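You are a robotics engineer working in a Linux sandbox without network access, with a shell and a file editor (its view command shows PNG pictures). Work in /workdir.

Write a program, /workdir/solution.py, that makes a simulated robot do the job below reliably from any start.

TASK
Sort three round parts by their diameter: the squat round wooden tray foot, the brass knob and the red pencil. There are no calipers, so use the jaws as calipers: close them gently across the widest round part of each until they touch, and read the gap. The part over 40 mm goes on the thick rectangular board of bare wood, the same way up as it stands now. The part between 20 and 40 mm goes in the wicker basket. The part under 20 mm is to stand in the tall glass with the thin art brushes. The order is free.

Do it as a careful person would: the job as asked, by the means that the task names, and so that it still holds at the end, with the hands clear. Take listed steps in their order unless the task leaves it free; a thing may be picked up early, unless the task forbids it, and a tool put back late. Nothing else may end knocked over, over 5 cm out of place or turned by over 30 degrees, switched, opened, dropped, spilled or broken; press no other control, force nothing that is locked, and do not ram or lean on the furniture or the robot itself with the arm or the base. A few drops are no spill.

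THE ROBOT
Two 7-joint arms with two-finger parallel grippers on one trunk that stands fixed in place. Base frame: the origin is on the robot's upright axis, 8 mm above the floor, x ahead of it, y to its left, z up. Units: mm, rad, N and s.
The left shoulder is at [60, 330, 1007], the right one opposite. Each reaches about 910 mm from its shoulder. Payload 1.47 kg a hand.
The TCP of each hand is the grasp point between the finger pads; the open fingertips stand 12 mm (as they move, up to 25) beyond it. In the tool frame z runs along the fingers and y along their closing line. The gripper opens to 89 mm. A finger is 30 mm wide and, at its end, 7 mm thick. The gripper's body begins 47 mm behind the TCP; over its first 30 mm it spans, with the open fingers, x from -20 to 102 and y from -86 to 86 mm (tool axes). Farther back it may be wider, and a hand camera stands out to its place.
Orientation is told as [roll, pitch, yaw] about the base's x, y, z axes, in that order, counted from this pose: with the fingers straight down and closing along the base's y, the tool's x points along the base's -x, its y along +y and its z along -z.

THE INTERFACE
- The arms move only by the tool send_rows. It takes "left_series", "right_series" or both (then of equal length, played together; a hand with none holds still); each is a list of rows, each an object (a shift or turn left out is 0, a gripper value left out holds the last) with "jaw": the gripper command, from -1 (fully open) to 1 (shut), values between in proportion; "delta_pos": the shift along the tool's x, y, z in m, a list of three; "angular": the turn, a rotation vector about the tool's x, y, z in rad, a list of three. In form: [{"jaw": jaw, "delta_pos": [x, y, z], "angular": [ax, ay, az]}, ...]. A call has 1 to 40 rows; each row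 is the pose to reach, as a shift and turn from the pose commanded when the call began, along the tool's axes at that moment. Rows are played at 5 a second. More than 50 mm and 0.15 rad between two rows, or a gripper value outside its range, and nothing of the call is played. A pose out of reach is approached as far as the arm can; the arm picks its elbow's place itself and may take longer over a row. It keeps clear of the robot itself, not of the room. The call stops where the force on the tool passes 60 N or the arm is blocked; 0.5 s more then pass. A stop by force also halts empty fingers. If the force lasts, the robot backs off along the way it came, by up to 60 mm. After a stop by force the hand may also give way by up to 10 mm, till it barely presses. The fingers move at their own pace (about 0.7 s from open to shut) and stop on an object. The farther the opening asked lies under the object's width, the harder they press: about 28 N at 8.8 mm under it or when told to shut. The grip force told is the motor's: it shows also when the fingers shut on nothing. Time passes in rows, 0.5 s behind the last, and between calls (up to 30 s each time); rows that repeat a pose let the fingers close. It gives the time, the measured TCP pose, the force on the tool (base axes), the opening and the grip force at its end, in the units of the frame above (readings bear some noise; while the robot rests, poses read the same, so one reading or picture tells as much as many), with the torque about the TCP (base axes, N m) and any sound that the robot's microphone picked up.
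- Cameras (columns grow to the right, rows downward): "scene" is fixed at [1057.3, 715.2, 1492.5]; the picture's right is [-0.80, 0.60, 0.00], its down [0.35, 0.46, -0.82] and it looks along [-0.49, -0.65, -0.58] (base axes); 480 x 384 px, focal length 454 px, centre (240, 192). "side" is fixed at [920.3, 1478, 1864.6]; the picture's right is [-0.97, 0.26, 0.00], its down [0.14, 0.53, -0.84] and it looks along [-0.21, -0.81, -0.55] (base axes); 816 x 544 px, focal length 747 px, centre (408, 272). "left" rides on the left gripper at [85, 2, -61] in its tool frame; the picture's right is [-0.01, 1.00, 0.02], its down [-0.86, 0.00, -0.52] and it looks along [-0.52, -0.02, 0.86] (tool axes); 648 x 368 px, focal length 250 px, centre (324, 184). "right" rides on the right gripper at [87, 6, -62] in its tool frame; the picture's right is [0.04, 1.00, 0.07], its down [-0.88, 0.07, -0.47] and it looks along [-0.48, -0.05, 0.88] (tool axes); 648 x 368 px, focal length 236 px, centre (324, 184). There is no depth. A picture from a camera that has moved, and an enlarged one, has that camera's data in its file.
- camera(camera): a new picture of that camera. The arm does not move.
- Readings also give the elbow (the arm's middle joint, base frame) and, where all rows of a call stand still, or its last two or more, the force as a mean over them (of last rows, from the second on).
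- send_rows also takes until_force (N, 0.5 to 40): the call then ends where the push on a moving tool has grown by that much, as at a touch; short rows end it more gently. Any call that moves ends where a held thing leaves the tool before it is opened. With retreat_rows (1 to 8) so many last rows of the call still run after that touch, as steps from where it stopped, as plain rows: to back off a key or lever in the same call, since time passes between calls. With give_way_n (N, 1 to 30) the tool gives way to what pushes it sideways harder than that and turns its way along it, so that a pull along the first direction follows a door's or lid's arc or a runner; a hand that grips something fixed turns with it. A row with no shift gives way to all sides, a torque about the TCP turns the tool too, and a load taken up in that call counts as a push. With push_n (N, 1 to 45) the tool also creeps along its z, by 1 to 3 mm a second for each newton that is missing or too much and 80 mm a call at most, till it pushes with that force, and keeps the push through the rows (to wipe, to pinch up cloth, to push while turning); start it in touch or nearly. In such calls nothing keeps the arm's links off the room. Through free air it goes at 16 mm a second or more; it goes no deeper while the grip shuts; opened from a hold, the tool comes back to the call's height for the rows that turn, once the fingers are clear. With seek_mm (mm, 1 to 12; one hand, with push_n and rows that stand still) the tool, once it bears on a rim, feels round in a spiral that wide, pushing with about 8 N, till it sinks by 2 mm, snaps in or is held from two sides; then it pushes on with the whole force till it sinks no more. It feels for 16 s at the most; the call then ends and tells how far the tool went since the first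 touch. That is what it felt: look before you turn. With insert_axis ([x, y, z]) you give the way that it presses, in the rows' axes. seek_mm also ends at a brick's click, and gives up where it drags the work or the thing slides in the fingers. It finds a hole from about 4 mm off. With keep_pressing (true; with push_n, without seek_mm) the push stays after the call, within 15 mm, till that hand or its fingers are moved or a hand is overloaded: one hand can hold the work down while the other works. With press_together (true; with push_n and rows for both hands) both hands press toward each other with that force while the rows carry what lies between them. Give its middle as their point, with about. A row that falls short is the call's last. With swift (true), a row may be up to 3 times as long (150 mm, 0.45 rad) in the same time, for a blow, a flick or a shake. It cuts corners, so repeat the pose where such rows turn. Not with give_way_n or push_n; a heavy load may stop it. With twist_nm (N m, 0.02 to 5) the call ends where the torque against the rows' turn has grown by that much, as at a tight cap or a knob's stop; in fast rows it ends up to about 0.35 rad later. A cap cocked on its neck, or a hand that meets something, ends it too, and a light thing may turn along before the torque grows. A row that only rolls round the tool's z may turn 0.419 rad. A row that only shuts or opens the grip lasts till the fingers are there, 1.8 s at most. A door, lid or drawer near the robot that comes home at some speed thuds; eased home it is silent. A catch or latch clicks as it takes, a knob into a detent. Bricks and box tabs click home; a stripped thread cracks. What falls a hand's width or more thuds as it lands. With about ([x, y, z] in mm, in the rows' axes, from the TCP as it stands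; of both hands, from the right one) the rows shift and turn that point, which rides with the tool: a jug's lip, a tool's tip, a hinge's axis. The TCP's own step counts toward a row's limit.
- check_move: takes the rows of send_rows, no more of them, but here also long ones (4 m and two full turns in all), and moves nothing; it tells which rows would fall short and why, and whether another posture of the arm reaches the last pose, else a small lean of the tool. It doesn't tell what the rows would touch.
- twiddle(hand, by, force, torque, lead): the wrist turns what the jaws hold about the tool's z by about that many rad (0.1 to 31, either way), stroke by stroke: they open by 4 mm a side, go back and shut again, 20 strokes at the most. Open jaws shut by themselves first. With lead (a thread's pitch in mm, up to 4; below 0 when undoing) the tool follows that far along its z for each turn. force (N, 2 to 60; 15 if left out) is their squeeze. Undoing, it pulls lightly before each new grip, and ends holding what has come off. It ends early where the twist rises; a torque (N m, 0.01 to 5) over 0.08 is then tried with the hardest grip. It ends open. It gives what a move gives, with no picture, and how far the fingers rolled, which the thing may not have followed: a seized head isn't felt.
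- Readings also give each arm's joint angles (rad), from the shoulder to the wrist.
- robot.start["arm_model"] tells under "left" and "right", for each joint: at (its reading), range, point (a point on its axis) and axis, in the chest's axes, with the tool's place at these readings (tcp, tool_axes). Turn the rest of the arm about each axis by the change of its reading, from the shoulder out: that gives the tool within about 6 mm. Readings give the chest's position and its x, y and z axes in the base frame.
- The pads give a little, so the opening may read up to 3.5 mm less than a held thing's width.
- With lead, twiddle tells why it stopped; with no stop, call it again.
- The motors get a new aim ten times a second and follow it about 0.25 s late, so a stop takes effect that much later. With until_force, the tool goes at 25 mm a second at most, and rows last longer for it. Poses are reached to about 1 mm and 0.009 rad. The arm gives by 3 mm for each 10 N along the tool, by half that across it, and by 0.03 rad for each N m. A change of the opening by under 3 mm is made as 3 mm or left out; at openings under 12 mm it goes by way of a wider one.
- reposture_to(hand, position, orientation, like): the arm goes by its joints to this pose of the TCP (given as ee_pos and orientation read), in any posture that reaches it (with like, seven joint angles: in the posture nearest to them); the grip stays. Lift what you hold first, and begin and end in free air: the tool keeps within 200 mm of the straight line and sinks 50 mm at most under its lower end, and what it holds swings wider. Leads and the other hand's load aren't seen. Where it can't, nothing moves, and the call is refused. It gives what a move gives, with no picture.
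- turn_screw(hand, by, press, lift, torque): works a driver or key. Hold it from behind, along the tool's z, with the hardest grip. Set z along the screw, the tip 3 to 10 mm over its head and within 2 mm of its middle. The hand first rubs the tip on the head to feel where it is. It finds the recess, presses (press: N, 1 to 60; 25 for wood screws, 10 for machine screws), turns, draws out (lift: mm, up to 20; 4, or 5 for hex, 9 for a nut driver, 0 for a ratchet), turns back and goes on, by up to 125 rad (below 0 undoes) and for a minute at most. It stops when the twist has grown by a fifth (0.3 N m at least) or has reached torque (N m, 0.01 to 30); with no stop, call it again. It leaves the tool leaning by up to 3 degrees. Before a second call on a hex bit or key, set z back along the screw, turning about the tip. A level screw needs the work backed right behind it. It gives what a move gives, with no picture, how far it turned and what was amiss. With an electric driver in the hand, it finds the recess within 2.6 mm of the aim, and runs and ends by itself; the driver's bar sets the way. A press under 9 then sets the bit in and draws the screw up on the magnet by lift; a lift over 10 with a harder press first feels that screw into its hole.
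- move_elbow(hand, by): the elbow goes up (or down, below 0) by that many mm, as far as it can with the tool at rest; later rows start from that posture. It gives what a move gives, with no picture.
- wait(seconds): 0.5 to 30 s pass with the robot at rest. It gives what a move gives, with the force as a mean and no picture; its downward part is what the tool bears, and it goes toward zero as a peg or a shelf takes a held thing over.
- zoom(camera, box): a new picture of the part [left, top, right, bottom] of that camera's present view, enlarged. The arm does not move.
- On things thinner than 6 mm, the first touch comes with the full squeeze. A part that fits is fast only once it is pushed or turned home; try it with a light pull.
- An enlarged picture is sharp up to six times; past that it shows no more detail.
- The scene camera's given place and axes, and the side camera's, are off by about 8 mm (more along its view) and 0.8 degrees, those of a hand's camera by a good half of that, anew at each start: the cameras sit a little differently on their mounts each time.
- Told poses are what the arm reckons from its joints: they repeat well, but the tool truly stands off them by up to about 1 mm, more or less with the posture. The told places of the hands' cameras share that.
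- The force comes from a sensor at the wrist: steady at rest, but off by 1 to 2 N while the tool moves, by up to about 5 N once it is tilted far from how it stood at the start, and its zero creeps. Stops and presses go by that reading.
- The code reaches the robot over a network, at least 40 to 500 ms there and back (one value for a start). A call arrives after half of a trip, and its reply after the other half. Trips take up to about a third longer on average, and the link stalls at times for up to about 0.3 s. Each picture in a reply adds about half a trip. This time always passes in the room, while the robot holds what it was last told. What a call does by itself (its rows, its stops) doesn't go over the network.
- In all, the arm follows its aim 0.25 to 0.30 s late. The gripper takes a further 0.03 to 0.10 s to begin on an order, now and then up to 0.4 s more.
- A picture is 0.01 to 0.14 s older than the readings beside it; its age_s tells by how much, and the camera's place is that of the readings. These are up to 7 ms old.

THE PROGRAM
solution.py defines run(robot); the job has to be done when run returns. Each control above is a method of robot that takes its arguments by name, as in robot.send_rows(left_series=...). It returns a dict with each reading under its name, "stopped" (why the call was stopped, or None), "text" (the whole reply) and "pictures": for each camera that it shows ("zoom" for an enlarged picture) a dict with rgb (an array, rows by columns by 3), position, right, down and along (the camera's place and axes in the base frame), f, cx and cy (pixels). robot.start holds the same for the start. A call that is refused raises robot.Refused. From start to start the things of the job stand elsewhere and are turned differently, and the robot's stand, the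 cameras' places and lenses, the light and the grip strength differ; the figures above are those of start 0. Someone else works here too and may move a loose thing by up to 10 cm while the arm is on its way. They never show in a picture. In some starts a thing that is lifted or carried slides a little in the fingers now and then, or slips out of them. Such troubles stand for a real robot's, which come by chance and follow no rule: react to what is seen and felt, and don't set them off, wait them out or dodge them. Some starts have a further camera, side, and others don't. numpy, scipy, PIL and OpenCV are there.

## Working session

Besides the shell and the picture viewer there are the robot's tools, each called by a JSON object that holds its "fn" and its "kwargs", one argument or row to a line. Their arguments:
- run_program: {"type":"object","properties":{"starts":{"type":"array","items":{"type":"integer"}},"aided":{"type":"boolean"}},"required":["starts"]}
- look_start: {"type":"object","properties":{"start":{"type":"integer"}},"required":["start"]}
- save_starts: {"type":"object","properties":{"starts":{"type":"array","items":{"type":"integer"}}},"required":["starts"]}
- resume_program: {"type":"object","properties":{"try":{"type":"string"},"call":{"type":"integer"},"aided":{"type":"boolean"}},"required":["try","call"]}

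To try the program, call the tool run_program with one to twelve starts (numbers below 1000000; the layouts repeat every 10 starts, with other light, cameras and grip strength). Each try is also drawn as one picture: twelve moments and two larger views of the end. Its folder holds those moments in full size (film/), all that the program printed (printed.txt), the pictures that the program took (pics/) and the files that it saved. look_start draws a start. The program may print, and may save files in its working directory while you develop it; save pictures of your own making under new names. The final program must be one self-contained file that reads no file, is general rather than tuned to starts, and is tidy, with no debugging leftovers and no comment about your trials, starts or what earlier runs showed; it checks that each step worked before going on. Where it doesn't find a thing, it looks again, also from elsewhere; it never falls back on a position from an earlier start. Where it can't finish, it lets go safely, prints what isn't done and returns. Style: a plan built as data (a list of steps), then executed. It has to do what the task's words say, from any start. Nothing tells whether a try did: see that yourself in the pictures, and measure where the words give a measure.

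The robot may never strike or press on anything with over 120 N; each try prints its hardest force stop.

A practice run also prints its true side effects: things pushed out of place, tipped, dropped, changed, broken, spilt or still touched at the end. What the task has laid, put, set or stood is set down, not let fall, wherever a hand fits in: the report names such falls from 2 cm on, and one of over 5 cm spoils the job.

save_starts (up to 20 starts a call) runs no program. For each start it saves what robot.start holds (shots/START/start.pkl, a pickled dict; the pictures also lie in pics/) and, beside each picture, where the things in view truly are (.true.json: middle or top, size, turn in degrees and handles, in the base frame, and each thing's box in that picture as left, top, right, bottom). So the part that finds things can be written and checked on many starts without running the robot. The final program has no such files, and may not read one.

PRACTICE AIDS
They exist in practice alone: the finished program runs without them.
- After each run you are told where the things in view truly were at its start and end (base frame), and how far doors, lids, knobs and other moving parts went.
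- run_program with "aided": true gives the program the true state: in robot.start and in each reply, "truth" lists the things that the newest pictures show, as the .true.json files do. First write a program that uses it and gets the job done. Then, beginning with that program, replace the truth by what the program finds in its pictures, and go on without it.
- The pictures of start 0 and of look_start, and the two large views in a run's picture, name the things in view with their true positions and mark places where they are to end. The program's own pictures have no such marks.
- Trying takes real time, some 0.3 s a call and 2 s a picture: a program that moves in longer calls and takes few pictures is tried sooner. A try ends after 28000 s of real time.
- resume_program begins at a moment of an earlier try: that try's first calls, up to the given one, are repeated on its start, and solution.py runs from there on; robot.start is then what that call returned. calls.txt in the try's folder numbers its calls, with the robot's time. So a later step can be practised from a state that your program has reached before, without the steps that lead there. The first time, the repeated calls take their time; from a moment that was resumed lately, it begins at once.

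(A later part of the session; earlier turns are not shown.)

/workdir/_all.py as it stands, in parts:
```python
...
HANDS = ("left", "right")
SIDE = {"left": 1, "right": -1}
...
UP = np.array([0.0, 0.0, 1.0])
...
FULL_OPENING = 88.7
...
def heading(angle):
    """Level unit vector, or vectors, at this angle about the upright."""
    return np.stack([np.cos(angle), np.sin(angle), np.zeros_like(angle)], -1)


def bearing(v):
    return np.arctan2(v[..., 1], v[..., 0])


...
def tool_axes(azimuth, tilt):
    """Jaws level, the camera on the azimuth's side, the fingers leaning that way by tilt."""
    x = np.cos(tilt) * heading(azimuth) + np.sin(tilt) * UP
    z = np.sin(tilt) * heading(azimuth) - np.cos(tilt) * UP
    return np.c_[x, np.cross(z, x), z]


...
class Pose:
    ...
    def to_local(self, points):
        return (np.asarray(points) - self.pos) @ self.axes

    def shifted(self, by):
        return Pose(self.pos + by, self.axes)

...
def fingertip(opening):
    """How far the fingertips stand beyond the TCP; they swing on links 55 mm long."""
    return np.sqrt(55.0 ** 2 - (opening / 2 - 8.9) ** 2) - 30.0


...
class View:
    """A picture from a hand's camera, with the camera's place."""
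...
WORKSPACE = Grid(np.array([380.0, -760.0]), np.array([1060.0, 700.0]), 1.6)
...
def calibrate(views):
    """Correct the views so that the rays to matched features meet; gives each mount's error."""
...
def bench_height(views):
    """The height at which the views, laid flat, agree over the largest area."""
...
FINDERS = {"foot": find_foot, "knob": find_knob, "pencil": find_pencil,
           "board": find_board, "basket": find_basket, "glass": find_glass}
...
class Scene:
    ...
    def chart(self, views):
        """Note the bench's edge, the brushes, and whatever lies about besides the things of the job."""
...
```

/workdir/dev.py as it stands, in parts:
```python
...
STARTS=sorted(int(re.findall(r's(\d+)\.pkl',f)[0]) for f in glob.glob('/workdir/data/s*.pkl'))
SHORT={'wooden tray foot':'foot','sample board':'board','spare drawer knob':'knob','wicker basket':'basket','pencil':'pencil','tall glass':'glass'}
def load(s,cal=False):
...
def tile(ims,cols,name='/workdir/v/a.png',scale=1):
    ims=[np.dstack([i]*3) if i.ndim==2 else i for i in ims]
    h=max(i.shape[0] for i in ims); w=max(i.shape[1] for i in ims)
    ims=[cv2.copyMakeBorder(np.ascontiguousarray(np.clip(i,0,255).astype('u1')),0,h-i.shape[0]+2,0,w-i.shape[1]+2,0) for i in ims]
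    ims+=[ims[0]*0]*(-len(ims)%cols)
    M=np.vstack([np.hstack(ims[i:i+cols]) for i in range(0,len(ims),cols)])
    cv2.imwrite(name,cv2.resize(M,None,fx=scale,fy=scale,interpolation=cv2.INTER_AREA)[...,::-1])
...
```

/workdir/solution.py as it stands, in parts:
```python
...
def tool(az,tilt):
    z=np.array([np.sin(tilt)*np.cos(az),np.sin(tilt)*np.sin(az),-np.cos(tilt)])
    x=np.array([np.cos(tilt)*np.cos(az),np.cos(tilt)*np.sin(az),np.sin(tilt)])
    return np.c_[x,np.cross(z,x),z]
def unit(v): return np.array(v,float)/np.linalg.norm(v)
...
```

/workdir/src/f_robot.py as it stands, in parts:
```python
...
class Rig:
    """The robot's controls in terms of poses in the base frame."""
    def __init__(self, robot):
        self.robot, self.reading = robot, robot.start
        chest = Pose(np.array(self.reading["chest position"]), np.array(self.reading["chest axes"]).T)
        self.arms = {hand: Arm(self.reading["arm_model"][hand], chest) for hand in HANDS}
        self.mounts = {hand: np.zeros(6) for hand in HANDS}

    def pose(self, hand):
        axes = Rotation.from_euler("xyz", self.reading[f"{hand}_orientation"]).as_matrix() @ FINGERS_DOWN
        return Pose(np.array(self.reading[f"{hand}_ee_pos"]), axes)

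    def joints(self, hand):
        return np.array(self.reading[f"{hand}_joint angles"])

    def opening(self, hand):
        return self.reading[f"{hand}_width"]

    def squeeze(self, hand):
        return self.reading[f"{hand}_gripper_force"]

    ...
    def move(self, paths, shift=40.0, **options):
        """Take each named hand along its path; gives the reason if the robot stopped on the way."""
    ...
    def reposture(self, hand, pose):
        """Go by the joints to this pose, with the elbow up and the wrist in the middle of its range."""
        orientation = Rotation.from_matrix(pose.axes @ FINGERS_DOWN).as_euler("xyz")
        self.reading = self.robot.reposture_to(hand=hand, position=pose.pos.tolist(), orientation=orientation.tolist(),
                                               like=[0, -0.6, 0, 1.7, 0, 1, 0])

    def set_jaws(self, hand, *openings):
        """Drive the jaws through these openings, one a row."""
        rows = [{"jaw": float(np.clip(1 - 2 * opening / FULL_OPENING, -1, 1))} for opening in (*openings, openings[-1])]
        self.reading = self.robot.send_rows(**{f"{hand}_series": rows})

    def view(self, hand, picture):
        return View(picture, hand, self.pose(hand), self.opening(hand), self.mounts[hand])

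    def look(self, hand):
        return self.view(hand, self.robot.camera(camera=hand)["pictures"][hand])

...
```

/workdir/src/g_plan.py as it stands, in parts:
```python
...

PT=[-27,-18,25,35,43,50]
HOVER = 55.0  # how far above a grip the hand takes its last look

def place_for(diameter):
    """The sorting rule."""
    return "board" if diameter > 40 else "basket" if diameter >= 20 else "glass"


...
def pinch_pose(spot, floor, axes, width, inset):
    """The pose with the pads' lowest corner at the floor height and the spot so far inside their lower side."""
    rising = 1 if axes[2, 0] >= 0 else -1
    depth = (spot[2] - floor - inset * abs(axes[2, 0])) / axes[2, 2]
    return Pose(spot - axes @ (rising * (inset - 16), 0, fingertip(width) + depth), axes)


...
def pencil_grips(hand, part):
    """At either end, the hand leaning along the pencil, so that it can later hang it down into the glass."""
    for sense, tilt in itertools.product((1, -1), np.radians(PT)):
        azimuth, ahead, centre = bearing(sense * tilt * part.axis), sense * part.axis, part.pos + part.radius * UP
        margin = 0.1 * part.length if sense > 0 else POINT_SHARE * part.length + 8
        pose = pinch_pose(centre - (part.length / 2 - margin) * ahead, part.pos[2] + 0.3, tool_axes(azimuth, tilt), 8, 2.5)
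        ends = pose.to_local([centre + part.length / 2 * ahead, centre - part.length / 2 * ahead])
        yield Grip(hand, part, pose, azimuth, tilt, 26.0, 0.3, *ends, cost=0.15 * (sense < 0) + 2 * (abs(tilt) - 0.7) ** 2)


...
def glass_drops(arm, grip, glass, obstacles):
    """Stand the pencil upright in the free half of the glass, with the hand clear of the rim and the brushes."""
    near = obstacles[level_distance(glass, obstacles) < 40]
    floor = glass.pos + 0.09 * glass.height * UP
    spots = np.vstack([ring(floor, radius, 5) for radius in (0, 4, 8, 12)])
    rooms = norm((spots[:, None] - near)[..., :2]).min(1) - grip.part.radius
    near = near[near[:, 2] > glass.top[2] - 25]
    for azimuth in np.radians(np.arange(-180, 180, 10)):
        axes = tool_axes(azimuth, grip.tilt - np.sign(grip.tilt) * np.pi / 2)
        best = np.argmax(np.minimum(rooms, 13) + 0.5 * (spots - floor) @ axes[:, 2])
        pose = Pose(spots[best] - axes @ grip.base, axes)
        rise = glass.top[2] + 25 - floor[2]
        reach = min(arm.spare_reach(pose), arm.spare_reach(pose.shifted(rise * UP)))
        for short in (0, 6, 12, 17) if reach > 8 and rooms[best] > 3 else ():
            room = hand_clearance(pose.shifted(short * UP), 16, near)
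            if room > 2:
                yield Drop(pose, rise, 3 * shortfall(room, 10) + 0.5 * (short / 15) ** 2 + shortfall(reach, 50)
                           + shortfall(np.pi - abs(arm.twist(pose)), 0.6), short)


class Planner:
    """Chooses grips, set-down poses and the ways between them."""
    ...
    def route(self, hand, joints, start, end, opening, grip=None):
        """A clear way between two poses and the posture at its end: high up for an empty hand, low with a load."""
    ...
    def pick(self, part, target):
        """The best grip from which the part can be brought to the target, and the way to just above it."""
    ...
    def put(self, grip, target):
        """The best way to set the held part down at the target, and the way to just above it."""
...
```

```bash
cd /workdir; python - <<'E'
g=open('src/g_plan.py').read()
g=g.replace("PT=[-27,-18,25,35,43,50]\n","").replace("np.radians(PT)","np.radians([25, 35, 43, 50])")
g=g.replace("bearing(sense * tilt * part.axis)","bearing(sense * part.axis)").replace("(abs(tilt) - 0.7)","(tilt - 0.7)")
g=g.replace("grip.tilt - np.sign(grip.tilt) * np.pi / 2","grip.tilt - np.pi / 2")
g=g.replace('''    rising = 1 if axes[2, 0] >= 0 else -1
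    depth = (spot[2] - floor - inset * abs(axes[2, 0])) / axes[2, 2]
    return Pose(spot - axes @ (rising * (inset - 16), 0, fingertip(width) + depth), axes)
''','''    depth = (spot[2] - floor - inset * axes[2, 0]) / axes[2, 2]
    return Pose(spot - axes @ (inset - 16, 0, fingertip(width) + depth), axes)
''')
open('src/g_plan.py','w').write(g)
f=open('src/f_robot.py').read()
f=f.replace('''        self.mounts = {hand: np.zeros(6) for hand in HANDS}
''','''        self.mounts = {hand: np.zeros(6) for hand in HANDS}
        self.first_views = {hand: self.view(hand, self.reading["pictures"][hand]) for hand in HANDS}
''')
f=f.replace('''    def view(self, hand, picture):''','''    def aiming(self, hand, eye, target, azimuth):
        """The hand's pose that puts its camera at eye, looking at the target, with the picture's top toward azimuth."""
        first, along = self.first_views[hand], unit(np.subtract(target, eye))
        right = unit(np.cross(along, heading(azimuth)))
        axes = np.c_[right, np.cross(along, right), along] @ first.told.axes.T @ first.tool.axes
        return Pose(eye - axes @ first.tool.to_local(first.told.pos), axes)

    def view(self, hand, picture):''')
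open('src/f_robot.py','w').write(f)
E
cat > src/h_job.py <<'E'
# ---------------------------------------------------------------- the job

SURVEY = [  # for each hand: the camera's place, the spot on the bench that it looks at, and its azimuth
    {"left": ((430, 220, 1260), (680, 150), 0), "right": ((430, -200, 1260), (680, -150), 0)},
    {"left": ((620, 400, 1250), (650, 250), 0.3), "right": ((600, -90, 1270), (640, -60), 0.6)},
    {"left": ((720, 220, 1270), (680, 200), 0), "right": ((720, -220, 1270), (680, -200), 0)},
    {"left": ((600, 70, 1270), (640, 60), -0.6), "right": ((620, -420, 1250), (650, -280), -0.3)},
]


def rest_pose(hand, aside=520):
    return Pose(np.array([440.0, SIDE[hand] * aside, 1200.0]), tool_axes(0, 0.52))


def run(robot):
    rig, scene = Rig(robot), Scene()
    planner = Planner(rig, scene)
    for hand in HANDS:
        rig.reposture(hand, rest_pose(hand, 300))
    views = []
    for stop in SURVEY:
        rig.move({hand: [rig.aiming(hand, eye, (*spot, 790), az)] for hand, (eye, spot, az) in stop.items()})
        views += [rig.look(hand) for hand in HANDS]
    rig.mounts = calibrate(views + list(rig.first_views.values()))
    scene.z = bench_height(views)
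    scene.things = {name: find(views, WORKSPACE, scene.z) for name, find in FINDERS.items()}
    scene.chart(views)
    print(scene.z, scene.things)
    rig.move({hand: [rest_pose(hand)] for hand in HANDS})
    for name in ("foot", "knob", "pencil"):
        part = scene.things[name]
        target = place_for(2 * part.radius)
        grip, way = planner.pick(part, target)
        hand = grip.hand
        print(name, hand, np.degrees([grip.azimuth, grip.tilt]), grip.pose.pos)
        rig.move({hand: way})
        rig.look(hand)
        rig.set_jaws(hand, grip.opening)
        lengthening = (fingertip(2 * part.radius) - fingertip(grip.opening)) * np.cos(grip.tilt)
        contact = grip.pose.shifted(-(grip.gap + lengthening) * UP)
        print("contact expected", contact.pos)
        rig.move({hand: [contact.shifted(7 * UP)]}, 5, until_force=4)
        rig.move({hand: [contact.shifted(-8 * UP)]}, 0.7, until_force=2.5)
        rig.reading = robot.wait(seconds=0.5)
        rig.move({hand: [rig.pose(hand).shifted((grip.gap + lengthening + 0.5) * UP)]})
        asked = grip.opening
        while asked > 3:
            asked -= 3.2
            rig.set_jaws(hand, asked)
            if rig.squeeze(hand) > 5:
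                break
        rig.look(hand)
        rig.set_jaws(hand, 0)
        rig.move({hand: [rig.pose(hand).shifted(HOVER * UP)]}, 12)
        rig.look(hand)
        drop, way = planner.put(grip, target)
        print("drop", drop.pose.pos, drop.short)
        rig.move({hand: way}, 25)
        rig.look(hand)
        rig.move({hand: [drop.pose.shifted((drop.short + 8) * UP)]}, 5, until_force=3)
        rig.move({hand: [drop.pose.shifted((drop.short or -10) * UP)]}, 0.7, until_force=2)
        rig.look(hand)
        rig.set_jaws(hand, 2 * part.radius + 10)
        rig.move({hand: [rig.pose(hand).shifted(120 * UP)]}, 15)
        rig.look(hand)
        way, _ = planner.route(hand, rig.joints(hand), rig.pose(hand), rest_pose(hand), rig.opening(hand))
        rig.move({hand: way})
        rig.set_jaws(hand, FULL_OPENING)
E
cat > spy.py <<'E'


_run = run


def run(robot):
    import pickle, traceback
    np.set_printoptions(precision=1, suppress=True, linewidth=200)
    shots = []
    _init = View.__init__

    def init(self, picture, hand, tool, opening, mount=np.zeros(6)):
        _init(self, picture, hand, tool, opening, mount)
        shots.append(dict(picture=dict(picture), hand=hand, tool=(tool.pos, tool.axes), opening=opening, mount=mount, truth=Spy.truth, call=Spy.n))
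        print("    view", len(shots) - 1, hand)
    View.__init__ = init

    class Spy:
        n = 0
        truth = None
        start, Refused = robot.start, robot.Refused

        def __getattr__(self, name):
            def call(**k):
                Spy.n += 1
                r = getattr(robot, name)(**k)
                if name == "check_move":
                    if "every row" not in r["text"]: print("   ", Spy.n, "check", r["text"][:300])
                elif name in ("camera", "zoom"):
                    Spy.truth = r.get("truth")
                else:
                    for h in HANDS:
                        if h + "_series" in k or k.get("hand") == h or name == "wait":
                            print("   ", Spy.n, name[:4], h[0], len(k.get(h + "_series", [])), "t%.0f" % r["time"], np.array(r[h + "_ee_pos"]), "F", np.array(r[h + "_ft_force"]), "w", r[h + "_width"], "g", r[h + "_gripper_force"], "q", np.array(r[h + "_joint angles"]), r["stopped"] or "", *[l for l in r["text"].splitlines() if "sound" in l or "heard" in l])
                    Spy.texts.append((Spy.n, r["text"]))
                return r
            return call
    Spy.texts = []
    try:
        _run(Spy())
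    except Exception:
        print(traceback.format_exc())
    pickle.dump(dict(shots=shots, texts=Spy.texts, start=robot.start), open("shots.pkl", "wb"))
E
cat > mk.py <<'E'
import glob,sys
s=''.join(open(f).read() for f in sorted(glob.glob('/workdir/src/*.py')))
if 'final' not in sys.argv:
    spy=open('/workdir/spy.py').read()
    s+=spy
open('/workdir/solution.py','w').write(s); compile(s,'s','exec'); print(s.count('\n'),'lines')
E
python - <<'E'
s=open('/workdir/spy.py').read()
s=s.replace("    shots = []\n","    shots = []\n    import builtins\n    logf = open('log.txt', 'w')\n    def print(*a): builtins.print(*a, file=logf, flush=True)\n    def both(*a): builtins.print(*a); print(*a)\n    globals()['print'] = both; globals()['dbg'] = print\n").replace("        print(traceback","        both(traceback")
open('/workdir/spy.py','w').write(s)
E
python mk.py; cat > t_cal.py <<'E'
from dev import *
for s in STARTS[int(sys.argv[1])::2][:6]:
    V,T=load(s); t0=time.time(); m=calibrate(V); t1=time.time(); z=bench_height(V[2:]); m0,z0=pickle.load(open(f'data/cal{s}.pkl','rb'))
    print(s,'dz %.1f old %.1f'%(z-T['z'],z0-T['z']),m['left'][:3]-m0['left'][:3],'%.1f %.1f'%(t1-t0,time.time()-t1))
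E
python t_cal.py 0 >o1 & python t_cal.py 1 > o2; wait; cat o1 o2
```

```text
1091 lines
0 dz 0.0 old 0.1 [ 0.11 -0.1  -0.39] 4.8 1.6
2 dz 1.0 old 1.1 [ 0.05 -0.58  0.46] 4.1 1.5
4 dz 0.0 old 0.0 [ 0.17 -0.04 -0.37] 3.8 1.4
6 dz 0.0 old 0.3 [-0.17 -0.27  0.13] 3.9 1.4
8 dz 0.0 old 0.2 [-0.06 -0.12  0.17] 5.6 1.4
10 dz -1.0 old -0.4 [ 0.16 -0.18  0.24] 5.7 1.7
1 dz 0.0 old 0.3 [ 0.13 -0.02 -0.11] 5.4 1.6
3 dz 1.0 old 1.2 [ 0.01 -0.35 -0.12] 6.0 2.0
5 dz 2.0 old 1.5 [-0.09  0.37 -0.38] 4.6 1.9
7 dz 1.0 old 0.9 [ 0.23 -0.24 -0.92] 4.6 1.5
9 dz 3.0 old 2.8 [ 0.2   0.02 -0.47] 4.0 1.7
11 dz 0.0 old -0.3 [ 0.05  0.19 -0.11] 4.2 1.3
```

{"fn": "run_program", "kwargs": {
  "starts": [0],
  "aided": true
}}

```text
start 0: the program ran to its end; ended at 207 s after 110 calls; force stops 0; side effects: none; picture: runs/006_start0/film.png
truly, at the start (base frame, mm): wooden tray foot middle [629.0, 223.0, 795.0], turned -133.0 degrees; sample board middle [802.0, 234.0, 791.0], turned -86.0 degrees; spare drawer knob middle [560.0, 122.0, 796.0], turned -33.0 degrees; wicker basket middle [708.0, -203.0, 830.0], turned -176.0 degrees; pencil middle [547.0, 388.0, 786.0], turned 94.0 degrees; tall glass middle [669.0, 144.0, 853.0], turned -107.0 degrees; art brush middle [669.0, 124.0, 902.0], turned -89.0 degrees; art brush middle [680.0, 127.0, 902.0], turned -57.0 degrees
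truly, at the end (base frame, mm): wooden tray foot middle [801.0, 235.0, 813.0], turned -43.0 degrees; sample board middle [802.0, 234.0, 791.0], turned -86.0 degrees; spare drawer knob middle [710.0, -202.0, 804.0], turned -63.0 degrees; wicker basket middle [708.0, -203.0, 830.0], turned -176.0 degrees; pencil middle [658.0, 158.0, 876.0], turned -73.0 degrees; tall glass middle [669.0, 144.0, 853.0], turned -107.0 degrees
782.0 {'foot': Thing(name='foot', pos=array([628.5, 225.2, 782. ]), radius=np.float64(22.432224289318572), height=np.float64(25.872786022395786), length=0.0, yaw=0.0, score=np.float64(0.5235700174266519)), 'knob': Thing(name='knob', pos=array([559.8, 122.7, 782. ]), radius=np.float64(15.788251419588851), height=np.float64(29.11980025927703), length=0.0, yaw=0.0, score=np.float64(0.5977943655537079)), 'pencil': Thing(name='pencil', pos=array([546.3, 391.2, 782. ]), radius=4, height=8, length=np.float64(167.94871794871796), yaw=np.float64(1.639703504362938), score=np.float32(0.49910414)), 'board': Thing(name='board', pos=array([800.4, 236.1, 782. ]), radius=np.float64(60.75240470634662), height=np.float64(17.645134574512856), length=np.float64(199.93194945441667), yaw=np.float64(1.6501002374405755), score=np.float64(0.6545199437670631)), 'basket': Thing(name='basket', pos=array([ 709.8, -202.5,  782. ]), radius=np.float64(136.39134888633706), height=np.float64(91.24906865085232), length=0.0, yaw=0.0, score=np.float64(0.8480799578813885)), 'glass': Thing(name='glass', pos=array([668.8, 145.1, 782. ]), radius=np.float64(29.4857635957197), height=np.float64(141.91926515911248), length=0.0, yaw=0.0, score=np.float64(0.5613487615904593))}
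foot left [-120.   22.] [629.3 226.5 811.6]
contact expected [629.3 226.5 805.8]
drop [799.1 236.8 829.3] 0.0
knob right [60. 12.] [559.8 122.8 814.4]
contact expected [559.8 122.8 806.9]
drop [ 709.8 -202.5  822.4] 0.0
pencil left [93.9 43. ] [551.3 319.  811.3]
contact expected [551.3 319.  811.1]
drop [648.5 169.3 951.1] 12
```

View /workdir/runs/006_start0/film.png

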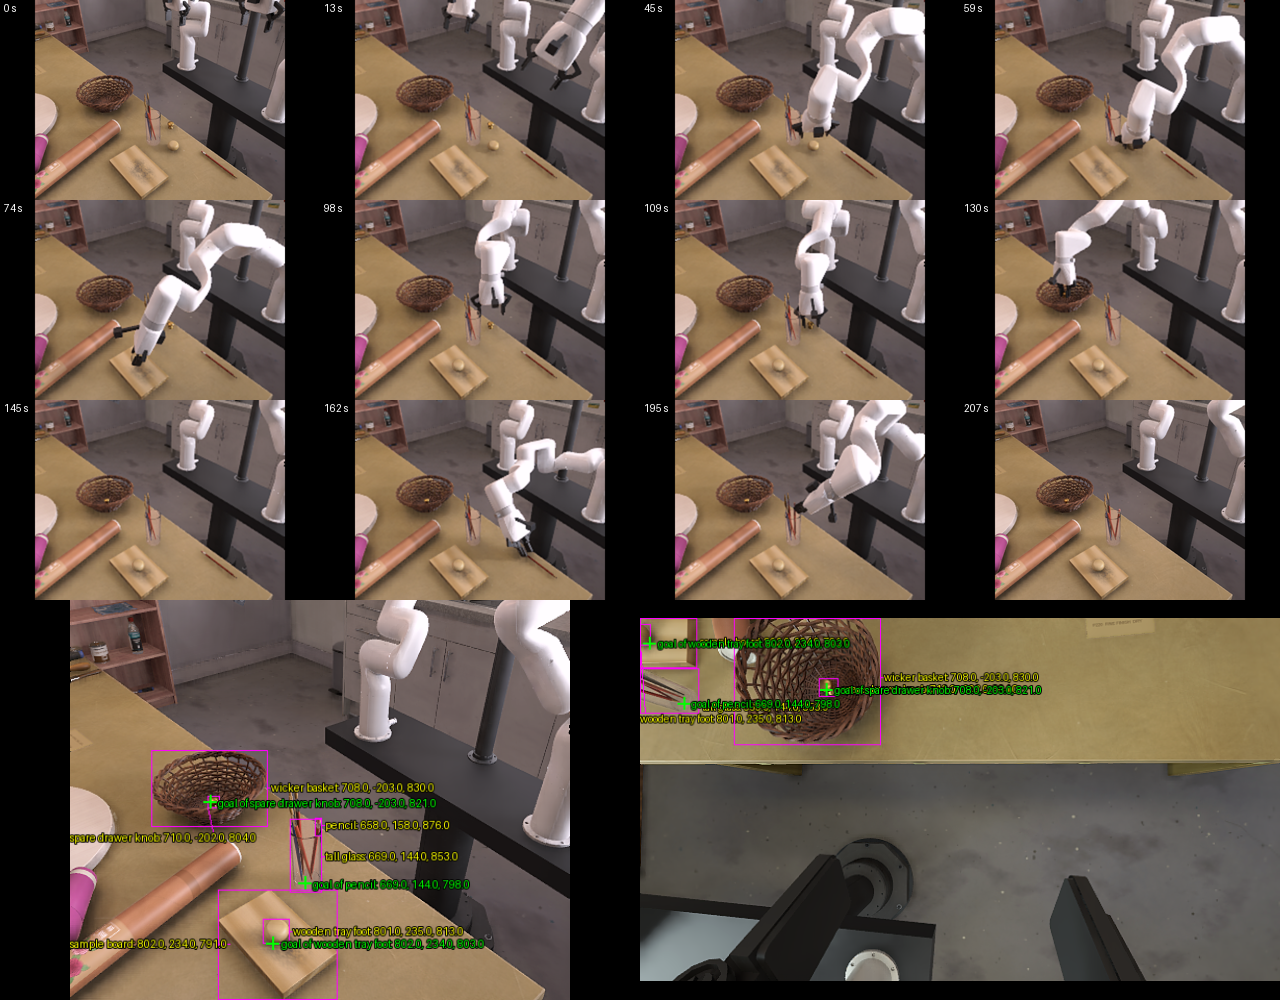

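```bash
cd /workdir/runs/006_start0; ls . pics; grep -v "view\|Thing" log.txt | sed 's/ q \[[^]]*\]//; s/  */ /g' | tail -n +13
```

```text
.:
calls.txt
film
film.png
log.txt
pics
printed.txt
shots.pkl
solution.py

pics:
000_left.json
000_left.png
000_right.json
000_right.png
000_scene.json
000_scene.png
000_side.json
000_side.png
005_left.json
005_left.png
006_right.json
006_right.png
008_left.json
008_left.png
010_right.json
010_right.png
012_left.json
012_left.png
013_right.json
013_right.png
016_left.json
016_left.png
017_right.json
017_right.png
023_left.json
023_left.png
040_left.json
040_left.png
043_left.json
043_left.png
047_left.json
047_left.png
051_left.json
051_left.png
054_left.json
054_left.png
061_right.json
061_right.png
079_right.json
079_right.png
082_right.json
082_right.png
087_right.json
087_right.png
090_right.json
090_right.png
094_right.json
094_right.png
101_left.json
101_left.png
116_left.json
116_left.png
119_left.json
119_left.png
125_left.json
125_left.png
129_left.json
129_left.png
132_left.json
132_left.png
foot left [-120. 22.] [629.3 226.5 811.6]
 17 send l 27 t45 [627.9 225.8 866.1] F [-0.2 -0.3 -0.2] w 88.7 g 0.0 
 19 send l 2 t46 [628. 225.8 866.5] F [ 0.1 -0.4 -0.4] w 66.7 g 0.1 
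contact expected [629.3 226.5 805.8]
 20 send l 12 t50 [629.2 225.7 812.4] F [ 0. -0.2 -0.5] w 66.7 g 0.0 
 21 send l 22 t53 [629.8 225.9 805.8] F [0.2 0. 0.3] w 66.7 g 0.2 stopped in row 13 (left hand): the force on the tool changed by as much as was asked; the commanded pose now lies on the row's line, as far along as the tool got
 22 wait l 0 t54 [629.8 225.9 805.8] F [ 0.1 -0.1 0.1] w 66.7 g 0.5 
 22 wait r 0 t54 [ 440.2 -519.8 1199. ] F [-0.2 -0.6 0.1] w 88.7 g 0.1 
 23 send l 2 t55 [629.4 226. 812. ] F [ 0.1 -0.1 -0.4] w 66.7 g 0.1 
 24 send l 2 t56 [629.4 226.1 811.9] F [-0.3 -0.3 -0.3] w 63.9 g 0.1 
 25 send l 2 t58 [629.4 226.1 811.9] F [ 0.2 -0.2 -0.1] w 60.8 g 0.1 
 26 send l 2 t59 [629.4 226.1 811.9] F [-0.1 0. -0.3] w 58.0 g 0.1 
 27 send l 2 t60 [629.4 226.1 811.9] F [ 0.2 -0.2 -0.2] w 53.9 g 0.2 
 28 send l 2 t61 [629.4 226.1 811.9] F [ 0. -0.3 -0.5] w 50.8 g 0.1 
 29 send l 2 t62 [629.4 226.1 811.9] F [ 0. -0.3 -0.1] w 48.0 g 0.1 
 30 send l 2 t63 [629.4 226.1 811.9] F [ 0.1 -0.4 -0.1] w 45.6 g 1.2 
 31 send l 2 t65 [629.4 226.2 812.1] F [ 0.4 -0.2 -0.4] w 45.6 g 16.7 
 33 send l 2 t66 [629.4 226.2 812.1] F [ 0.1 -0.1 -0.2] w 45.6 g 26.9 
 34 send l 6 t68 [629.2 226.5 866.9] F [ 0.2 -0.1 -0.4] w 45.6 g 27.4 
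drop [799.1 236.8 829.3] 0.0
 37 send l 21 t74 [799.7 236.9 869. ] F [ 0.4 0. -0.5] w 45.6 g 27.6 
 39 send l 8 t76 [798.6 237.2 837.4] F [ 0.1 0.1 -0.4] w 45.6 g 27.1 
 40 send l 27 t80 [798.9 236.7 830. ] F [0.2 0.1 0.3] w 45.6 g 27.5 stopped in row 14 (left hand): the force on the tool changed by as much as was asked; the commanded pose now lies on the row's line, as far along as the tool got
 42 send l 2 t82 [798.9 236.7 830. ] F [0.2 0. 0. ] w 54.9 g 0.0 
 43 send l 9 t84 [798.7 238.1 949.9] F [0.3 0.1 0. ] w 54.9 g 0.0 
 45 send l 19 t89 [ 437.7 518.4 1198.5] F [ 0.4 0.1 -0.2] w 54.9 g 0.1 
 46 send l 2 t91 [ 437.9 518.3 1198.5] F [0.4 0.1 0. ] w 88.7 g 0.0 
knob right [60. 12.] [559.8 122.8 814.4]
 48 send r 27 t98 [559.6 122.7 869.2] F [ 0. -0.2 -0.1] w 88.7 g 0.1 
 50 send r 2 t100 [559.8 122.8 869.8] F [ 0. -0.1 0.1] w 53.9 g 0.1 
contact expected [559.8 122.8 806.9]
 51 send r 13 t103 [560.1 122.8 813.7] F [ 0. -0.4 -0.2] w 53.9 g 0.1 
 52 send r 23 t106 [560. 122.7 807. ] F [-0.1 0. 0.5] w 53.9 g 0.0 stopped in row 12 (right hand): the force on the tool changed by as much as was asked; the commanded pose now lies on the row's line, as far along as the tool got
 53 wait l 0 t107 [ 437.9 517.9 1198.6] F [ 0.3 -0.1 -0.3] w 88.7 g 0.0 
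 53 wait r 0 t107 [560. 122.7 807. ] F [-0.1 0.1 0.5] w 53.9 g 0.0 
 54 send r 2 t108 [559.7 122.4 815. ] F [ 0.2 -0.3 -0.1] w 53.9 g 0.2 
 55 send r 2 t110 [559.7 122.5 815.2] F [ 0.1 -0.2 -0.2] w 50.8 g 0.0 
 56 send r 2 t111 [559.7 122.6 815.2] F [ 0.1 -0.2 -0.1] w 46.8 g 0.0 
 57 send r 2 t112 [559.7 122.6 815.2] F [ 0. -0.2 -0.2] w 44.0 g 0.1 
 58 send r 2 t113 [559.7 122.5 815.2] F [ 0.2 -0.2 -0.2] w 40.9 g 0.0 
 59 send r 2 t114 [559.7 122.5 815.2] F [ 0.1 -0.1 -0.1] w 38.1 g 0.1 
 60 send r 2 t115 [559.7 122.6 815.2] F [ 0.1 -0.2 -0.2] w 34.7 g 0.1 
 61 send r 2 t116 [559.7 122.6 815.2] F [ 0.1 -0.1 -0.2] w 30.7 g 0.1 
 62 send r 2 t118 [559.7 122.5 815.2] F [ 0.1 -0.3 -0.1] w 28.8 g 1.2 
 63 send r 2 t119 [559.6 122.6 815.3] F [ 0.1 -0.1 0. ] w 28.5 g 16.0 
 65 send r 2 t120 [559.7 122.5 815.3] F [ 0.3 -0.3 0. ] w 27.9 g 25.9 
 66 send r 6 t122 [559.6 123.1 870.1] F [ 0.1 -0.3 -0.4] w 27.9 g 26.0 
drop [ 709.8 -202.5 822.4] 0.0
 69 send r 31 t130 [ 710.6 -202.2 863.8] F [ 0.1 -0.3 -0.7] w 27.9 g 25.5 
 71 send r 8 t133 [ 710.5 -201.8 830.4] F [ 0. -0.5 -0.3] w 27.9 g 26.0 
 72 send r 27 t136 [ 710. -201.9 823.4] F [ 0.2 -0.1 0.4] w 27.9 g 26.5 stopped in row 14 (right hand): the force on the tool changed by as much as was asked; the commanded pose now lies on the row's line, as far along as the tool got
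 74 send r 2 t138 [ 710. -201.9 823.4] F [ 0.2 -0.2 0.1] w 41.5 g 0.1 
 75 send r 9 t140 [ 709.4 -203.4 943.8] F [ 0.3 -0.4 0. ] w 41.5 g 0.0 
 77 send r 19 t145 [ 442.3 -520.7 1200.7] F [ 0.1 -0.6 0. ] w 41.5 g 0.0 
 78 send r 2 t147 [ 442.5 -520.6 1200.7] F [ 0. -0.7 0. ] w 88.7 g 0.1 
pencil left [93.9 43. ] [551.3 319. 811.3]
 80 send l 27 t154 [551.4 318.5 866.7] F [ 0.2 0.2 -0.2] w 88.7 g 0.1 
 82 send l 2 t156 [551.4 318.4 867.1] F [ 0. 0.3 -0.2] w 26.0 g 0.0 
contact expected [551.3 319. 811.1]
 83 send l 11 t159 [550.5 319.1 817.6] F [ 0.1 0.5 -0.1] w 26.0 g 0.0 
 84 send l 22 t162 [550.8 319. 810.5] F [-0.2 0.4 0.8] w 26.0 g 0.1 stopped in row 14 (left hand): the force on the tool changed by as much as was asked; the commanded pose now lies on the row's line, as far along as the tool got
 85 wait l 0 t163 [550.8 319. 810.5] F [0. 0. 0.1] w 26.0 g 0.0 
 85 wait r 0 t163 [ 442.5 -520.6 1200.7] F [-0.1 -0.5 -0.2] w 88.7 g 0.1 
 86 send l 2 t164 [551.1 319.1 811.7] F [0.1 0. 0.2] w 26.0 g 0.0 
 87 send l 2 t166 [551.1 319. 811.6] F [-0.1 0.1 0. ] w 22.9 g 0.0 
 88 send l 2 t167 [551.1 319. 811.6] F [-0.1 0.1 0. ] w 20.1 g 0.1 
 89 send l 2 t168 [551.1 319. 811.6] F [-0.1 0.2 0. ] w 16.7 g 0.1 
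 90 send l 2 t169 [551.1 319. 811.6] F [ 0.1 0.3 -0.1] w 12.7 g 0.1 
 91 send l 2 t170 [551.1 319. 811.6] F [-0.1 0.2 0. ] w 9.6 g 0.0 
 92 send l 2 t171 [551.1 319. 811.6] F [0.1 0.1 0. ] w 7.1 g 1.5 
 93 send l 2 t173 [551.1 319. 811.6] F [0. 0.3 0.2] w 7.1 g 22.1 
 95 send l 2 t174 [551.1 319. 811.6] F [-0.1 0.2 -0.2] w 7.1 g 22.2 
 96 send l 6 t176 [551.7 319.5 866.5] F [ 0.3 0.3 -0.2] w 7.1 g 22.4 
 98 check left hand would fall short: row 6, 7 (row 6: the arm is stretched; short by 19.0 mm and 3.229 rad; another posture of the arm reaches the last pose)
 99 check left hand would fall short: row 6, 7, 8, 9 (row 6: the arm is stretched; short by 24.0 mm and 3.718 rad; another posture of the arm reaches the last pose)
drop [648.5 169.3 951.1] 12
 101 send l 29 t185 [ 648.1 170.2 1106. ] F [ 0.1 -0.3 -0.7] w 7.1 g 21.8 
 103 send l 28 t191 [648.8 169.2 970.2] F [ 0.2 -0.6 -0.5] w 7.1 g 21.8 
 104 send l 12 t195 [648.1 169. 964. ] F [ 0. -0.5 -0.4] w 7.1 g 21.9 
 106 send l 2 t196 [648.1 169. 964.1] F [ 0. -0.4 -0.4] w 18.3 g 0.0 
 107 send l 9 t199 [ 648.3 169.9 1083.8] F [ 0.3 -0.5 -0.7] w 18.3 g 0.0 
 109 send l 28 t206 [ 439.5 520.1 1198.8] F [ 0.1 -0.2 -0.2] w 18.3 g 0.1 
 110 send l 2 t207 [ 439.5 520. 1198.8] F [ 0.2 -0.3 0.1] w 88.7 g 0.0 
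```

```bash
cd /workdir; cat >> dev.py <<'E'
def rundir(r): return sorted(glob.glob('/workdir/runs/%03d_*'%int(r)))[0] if str(r).isdigit() else sorted(glob.glob('/workdir/runs/*_start%s'%r[1:]))[-1]
def shots(r):
    P=pickle.load(open(rundir(r)+'/shots.pkl','rb')); S=P['shots']; last={s['hand']:s['mount'] for s in S}
    V=[]
    for s in S:
        v=View(s['picture'],s['hand'],Pose(*s['tool']),s['opening'],last[s['hand']]); v.call=s['call']; v.opening=s['opening']
        tr=s['truth'] or []; tr=tr if isinstance(tr,list) else tr['things']
        v.truth={SHORT[t['name']]:t for t in tr if t['name'] in SHORT}; V.append(v)
    return V,P
E
cat > show.py <<'E'
from dev import *
V,P=shots(sys.argv[1]); I=eval('np.r_[%s]'%sys.argv[2]); ims=[]
for i in I:
    im=V[i].rgb.copy(); cv2.putText(im,str(i),(5,22),0,.8,(255,255,0),2); ims.append(im)
tile(ims,int(sys.argv[3]) if len(sys.argv)>3 else 3,scale=float(sys.argv[4]) if len(sys.argv)>4 else .7)
E
python show.py 6 10:28 3 .7; python - <<'E'
from dev import *
V,P=shots(6)
for n,t in P['texts']:
    if n in(21,106): print(t)
E
```

```text
time: 53.0
left_ee_pos: [629.8, 225.9, 805.8]
left_orientation: [0.0, 0.386, 1.044]
left_ft_force: [0.2, 0.0, 0.3]
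left_torque: [-0.02, 0.02, 0.0]
left_width: 66.7
left_gripper_force: 0.2
left_joint angles: [0.562, 0.819, -0.698, 1.506, 0.85, 1.325, -2.487]
left_elbow: [282.0, 230.0, 1178.0]
right_ee_pos: [440.2, -519.8, 1199.0]
right_orientation: [0.0, 0.518, 3.14]
right_ft_force: [0.0, -0.6, 0.1]
right_torque: [0.08, 0.01, 0.04]
right_width: 88.7
right_gripper_force: 0.0
right_joint angles: [0.339, -0.651, -0.611, 2.009, -0.246, 1.178, -0.227]
right_elbow: [-65.1, -406.0, 1266.0]
left joints allow a turn about the tool's z of: [0.698, -5.585]
chest position: [-0.0, 0.2, 1007.2]
chest axes: [[1.0, 0.0, 0.0], [0.0, 1.0, 0.0], [0.0, 0.0, 1.0]]
stopped in row 13 (left hand): the force on the tool changed by as much as was asked; the commanded pose now lies on the row's line, as far along as the tool got
time: 196.2
left_ee_pos: [648.1, 169.0, 964.1]
left_orientation: [0.005, -0.82, -1.052]
left_ft_force: [0.0, -0.4, -0.4]
left_mean force: [0.05, -0.53, -0.3]
left_torque: [0.02, -0.02, 0.04]
left_width: 18.3
left_gripper_force: 0.0
left_joint angles: [1.241, 0.944, -1.571, 1.953, 1.794, 1.506, 1.325]
left_elbow: [187.0, 122.1, 1178.9]
right_ee_pos: [442.5, -520.6, 1200.7]
right_orientation: [0.003, 0.516, -3.135]
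right_ft_force: [0.3, -0.4, 0.2]
right_mean force: [0.26, -0.41, 0.18]
right_torque: [0.06, 0.05, 0.02]
right_width: 88.7
right_gripper_force: 0.1
right_joint angles: [0.127, -0.565, -0.496, 2.0, -0.086, 1.159, -0.358]
right_elbow: [-54.1, -369.9, 1278.9]
left joints allow a turn about the tool's z of: [4.887, -1.745]
chest position: [-0.0, 0.2, 1007.2]
chest axes: [[1.0, 0.0, 0.0], [0.0, 1.0, 0.0], [0.0, 0.0, 1.0]]
```

View /workdir/v/a.png

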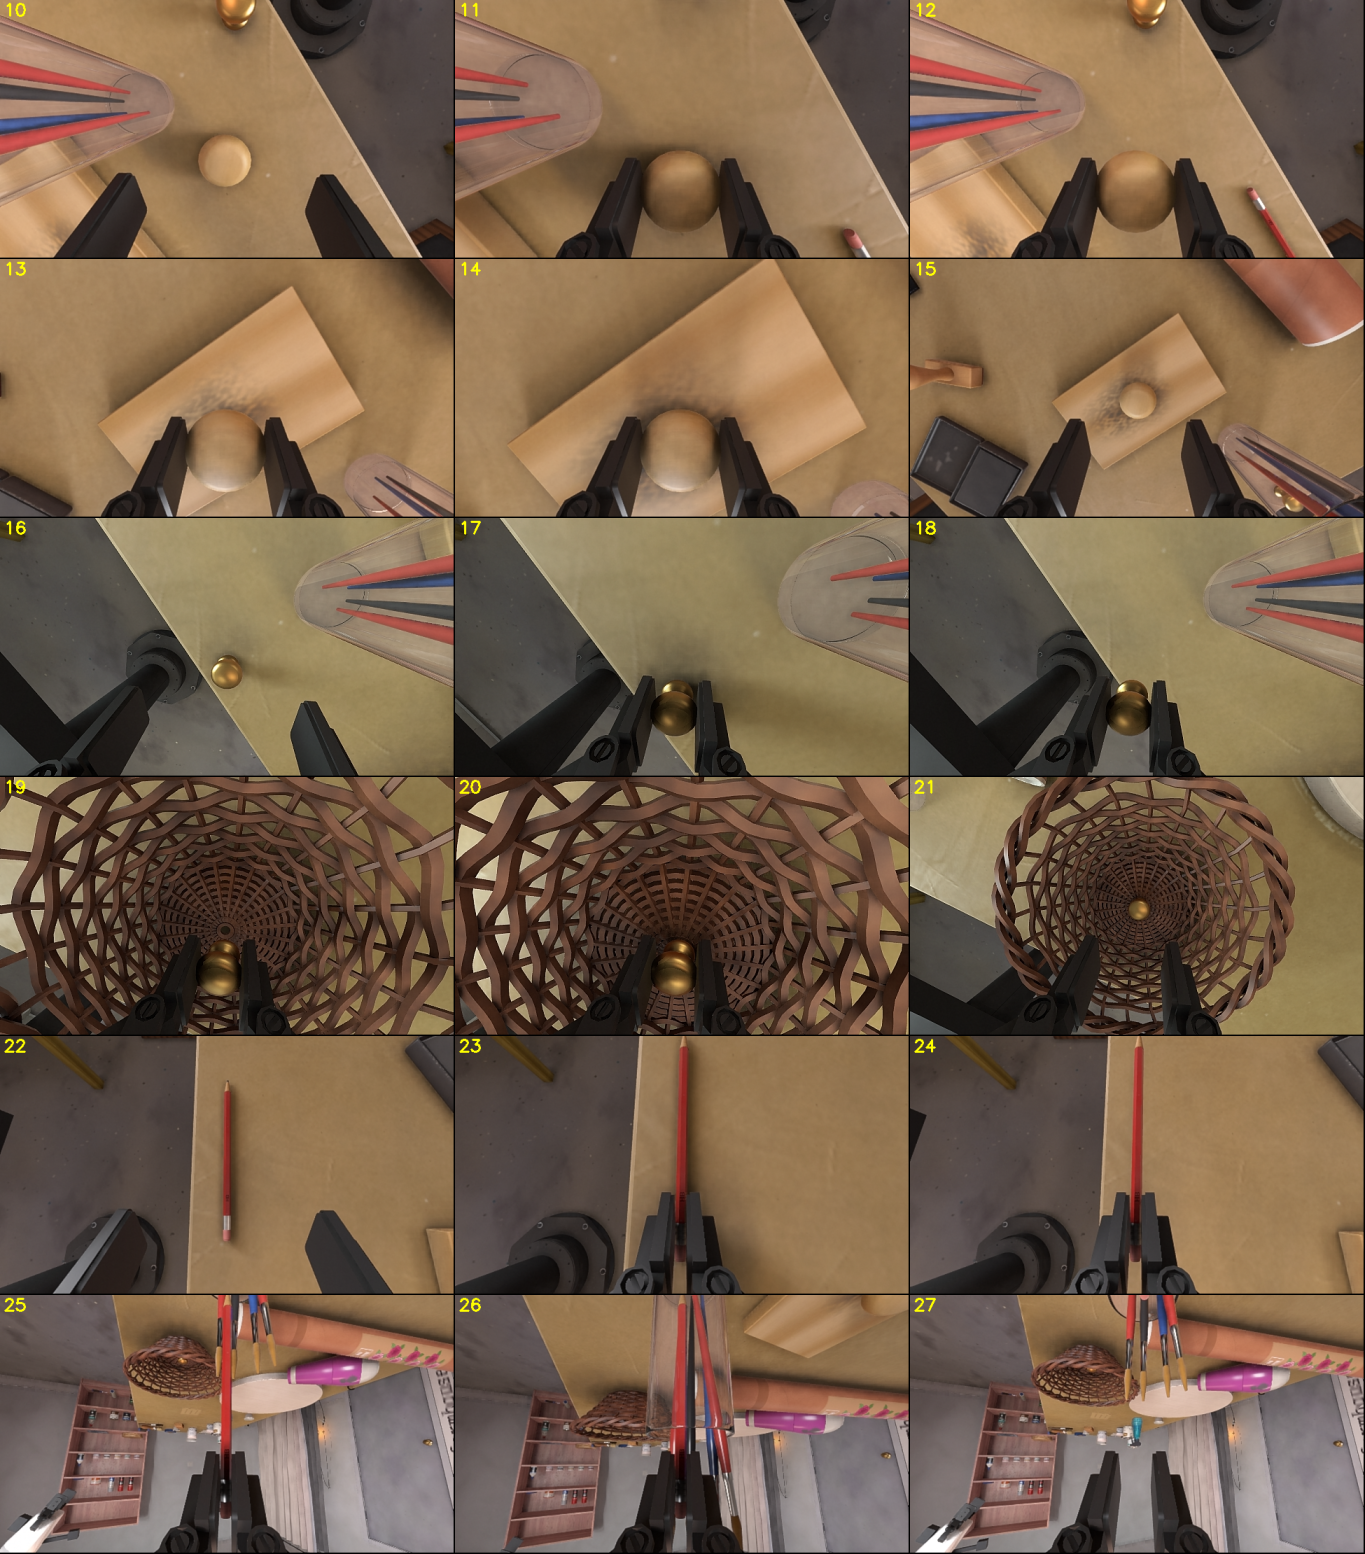

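```bash
cd /workdir; sed -i 's/^    print(scene.z, scene.things)/    dbg(scene.z, scene.things)/; s/        print("contact/        dbg("contact/; s/        print("drop"/        dbg("drop"/; s/        print(name, hand/        dbg(name, hand/; s/^        hand = grip.hand$/        if grip is None:\n            print("no grip", name); continue\n        hand = grip.hand/' src/h_job.py; sed -i 's/both(traceback.format_exc())/both(traceback.format_exc()[-350:])/' spy.py; python mk.py
```

```text
1093 lines
```

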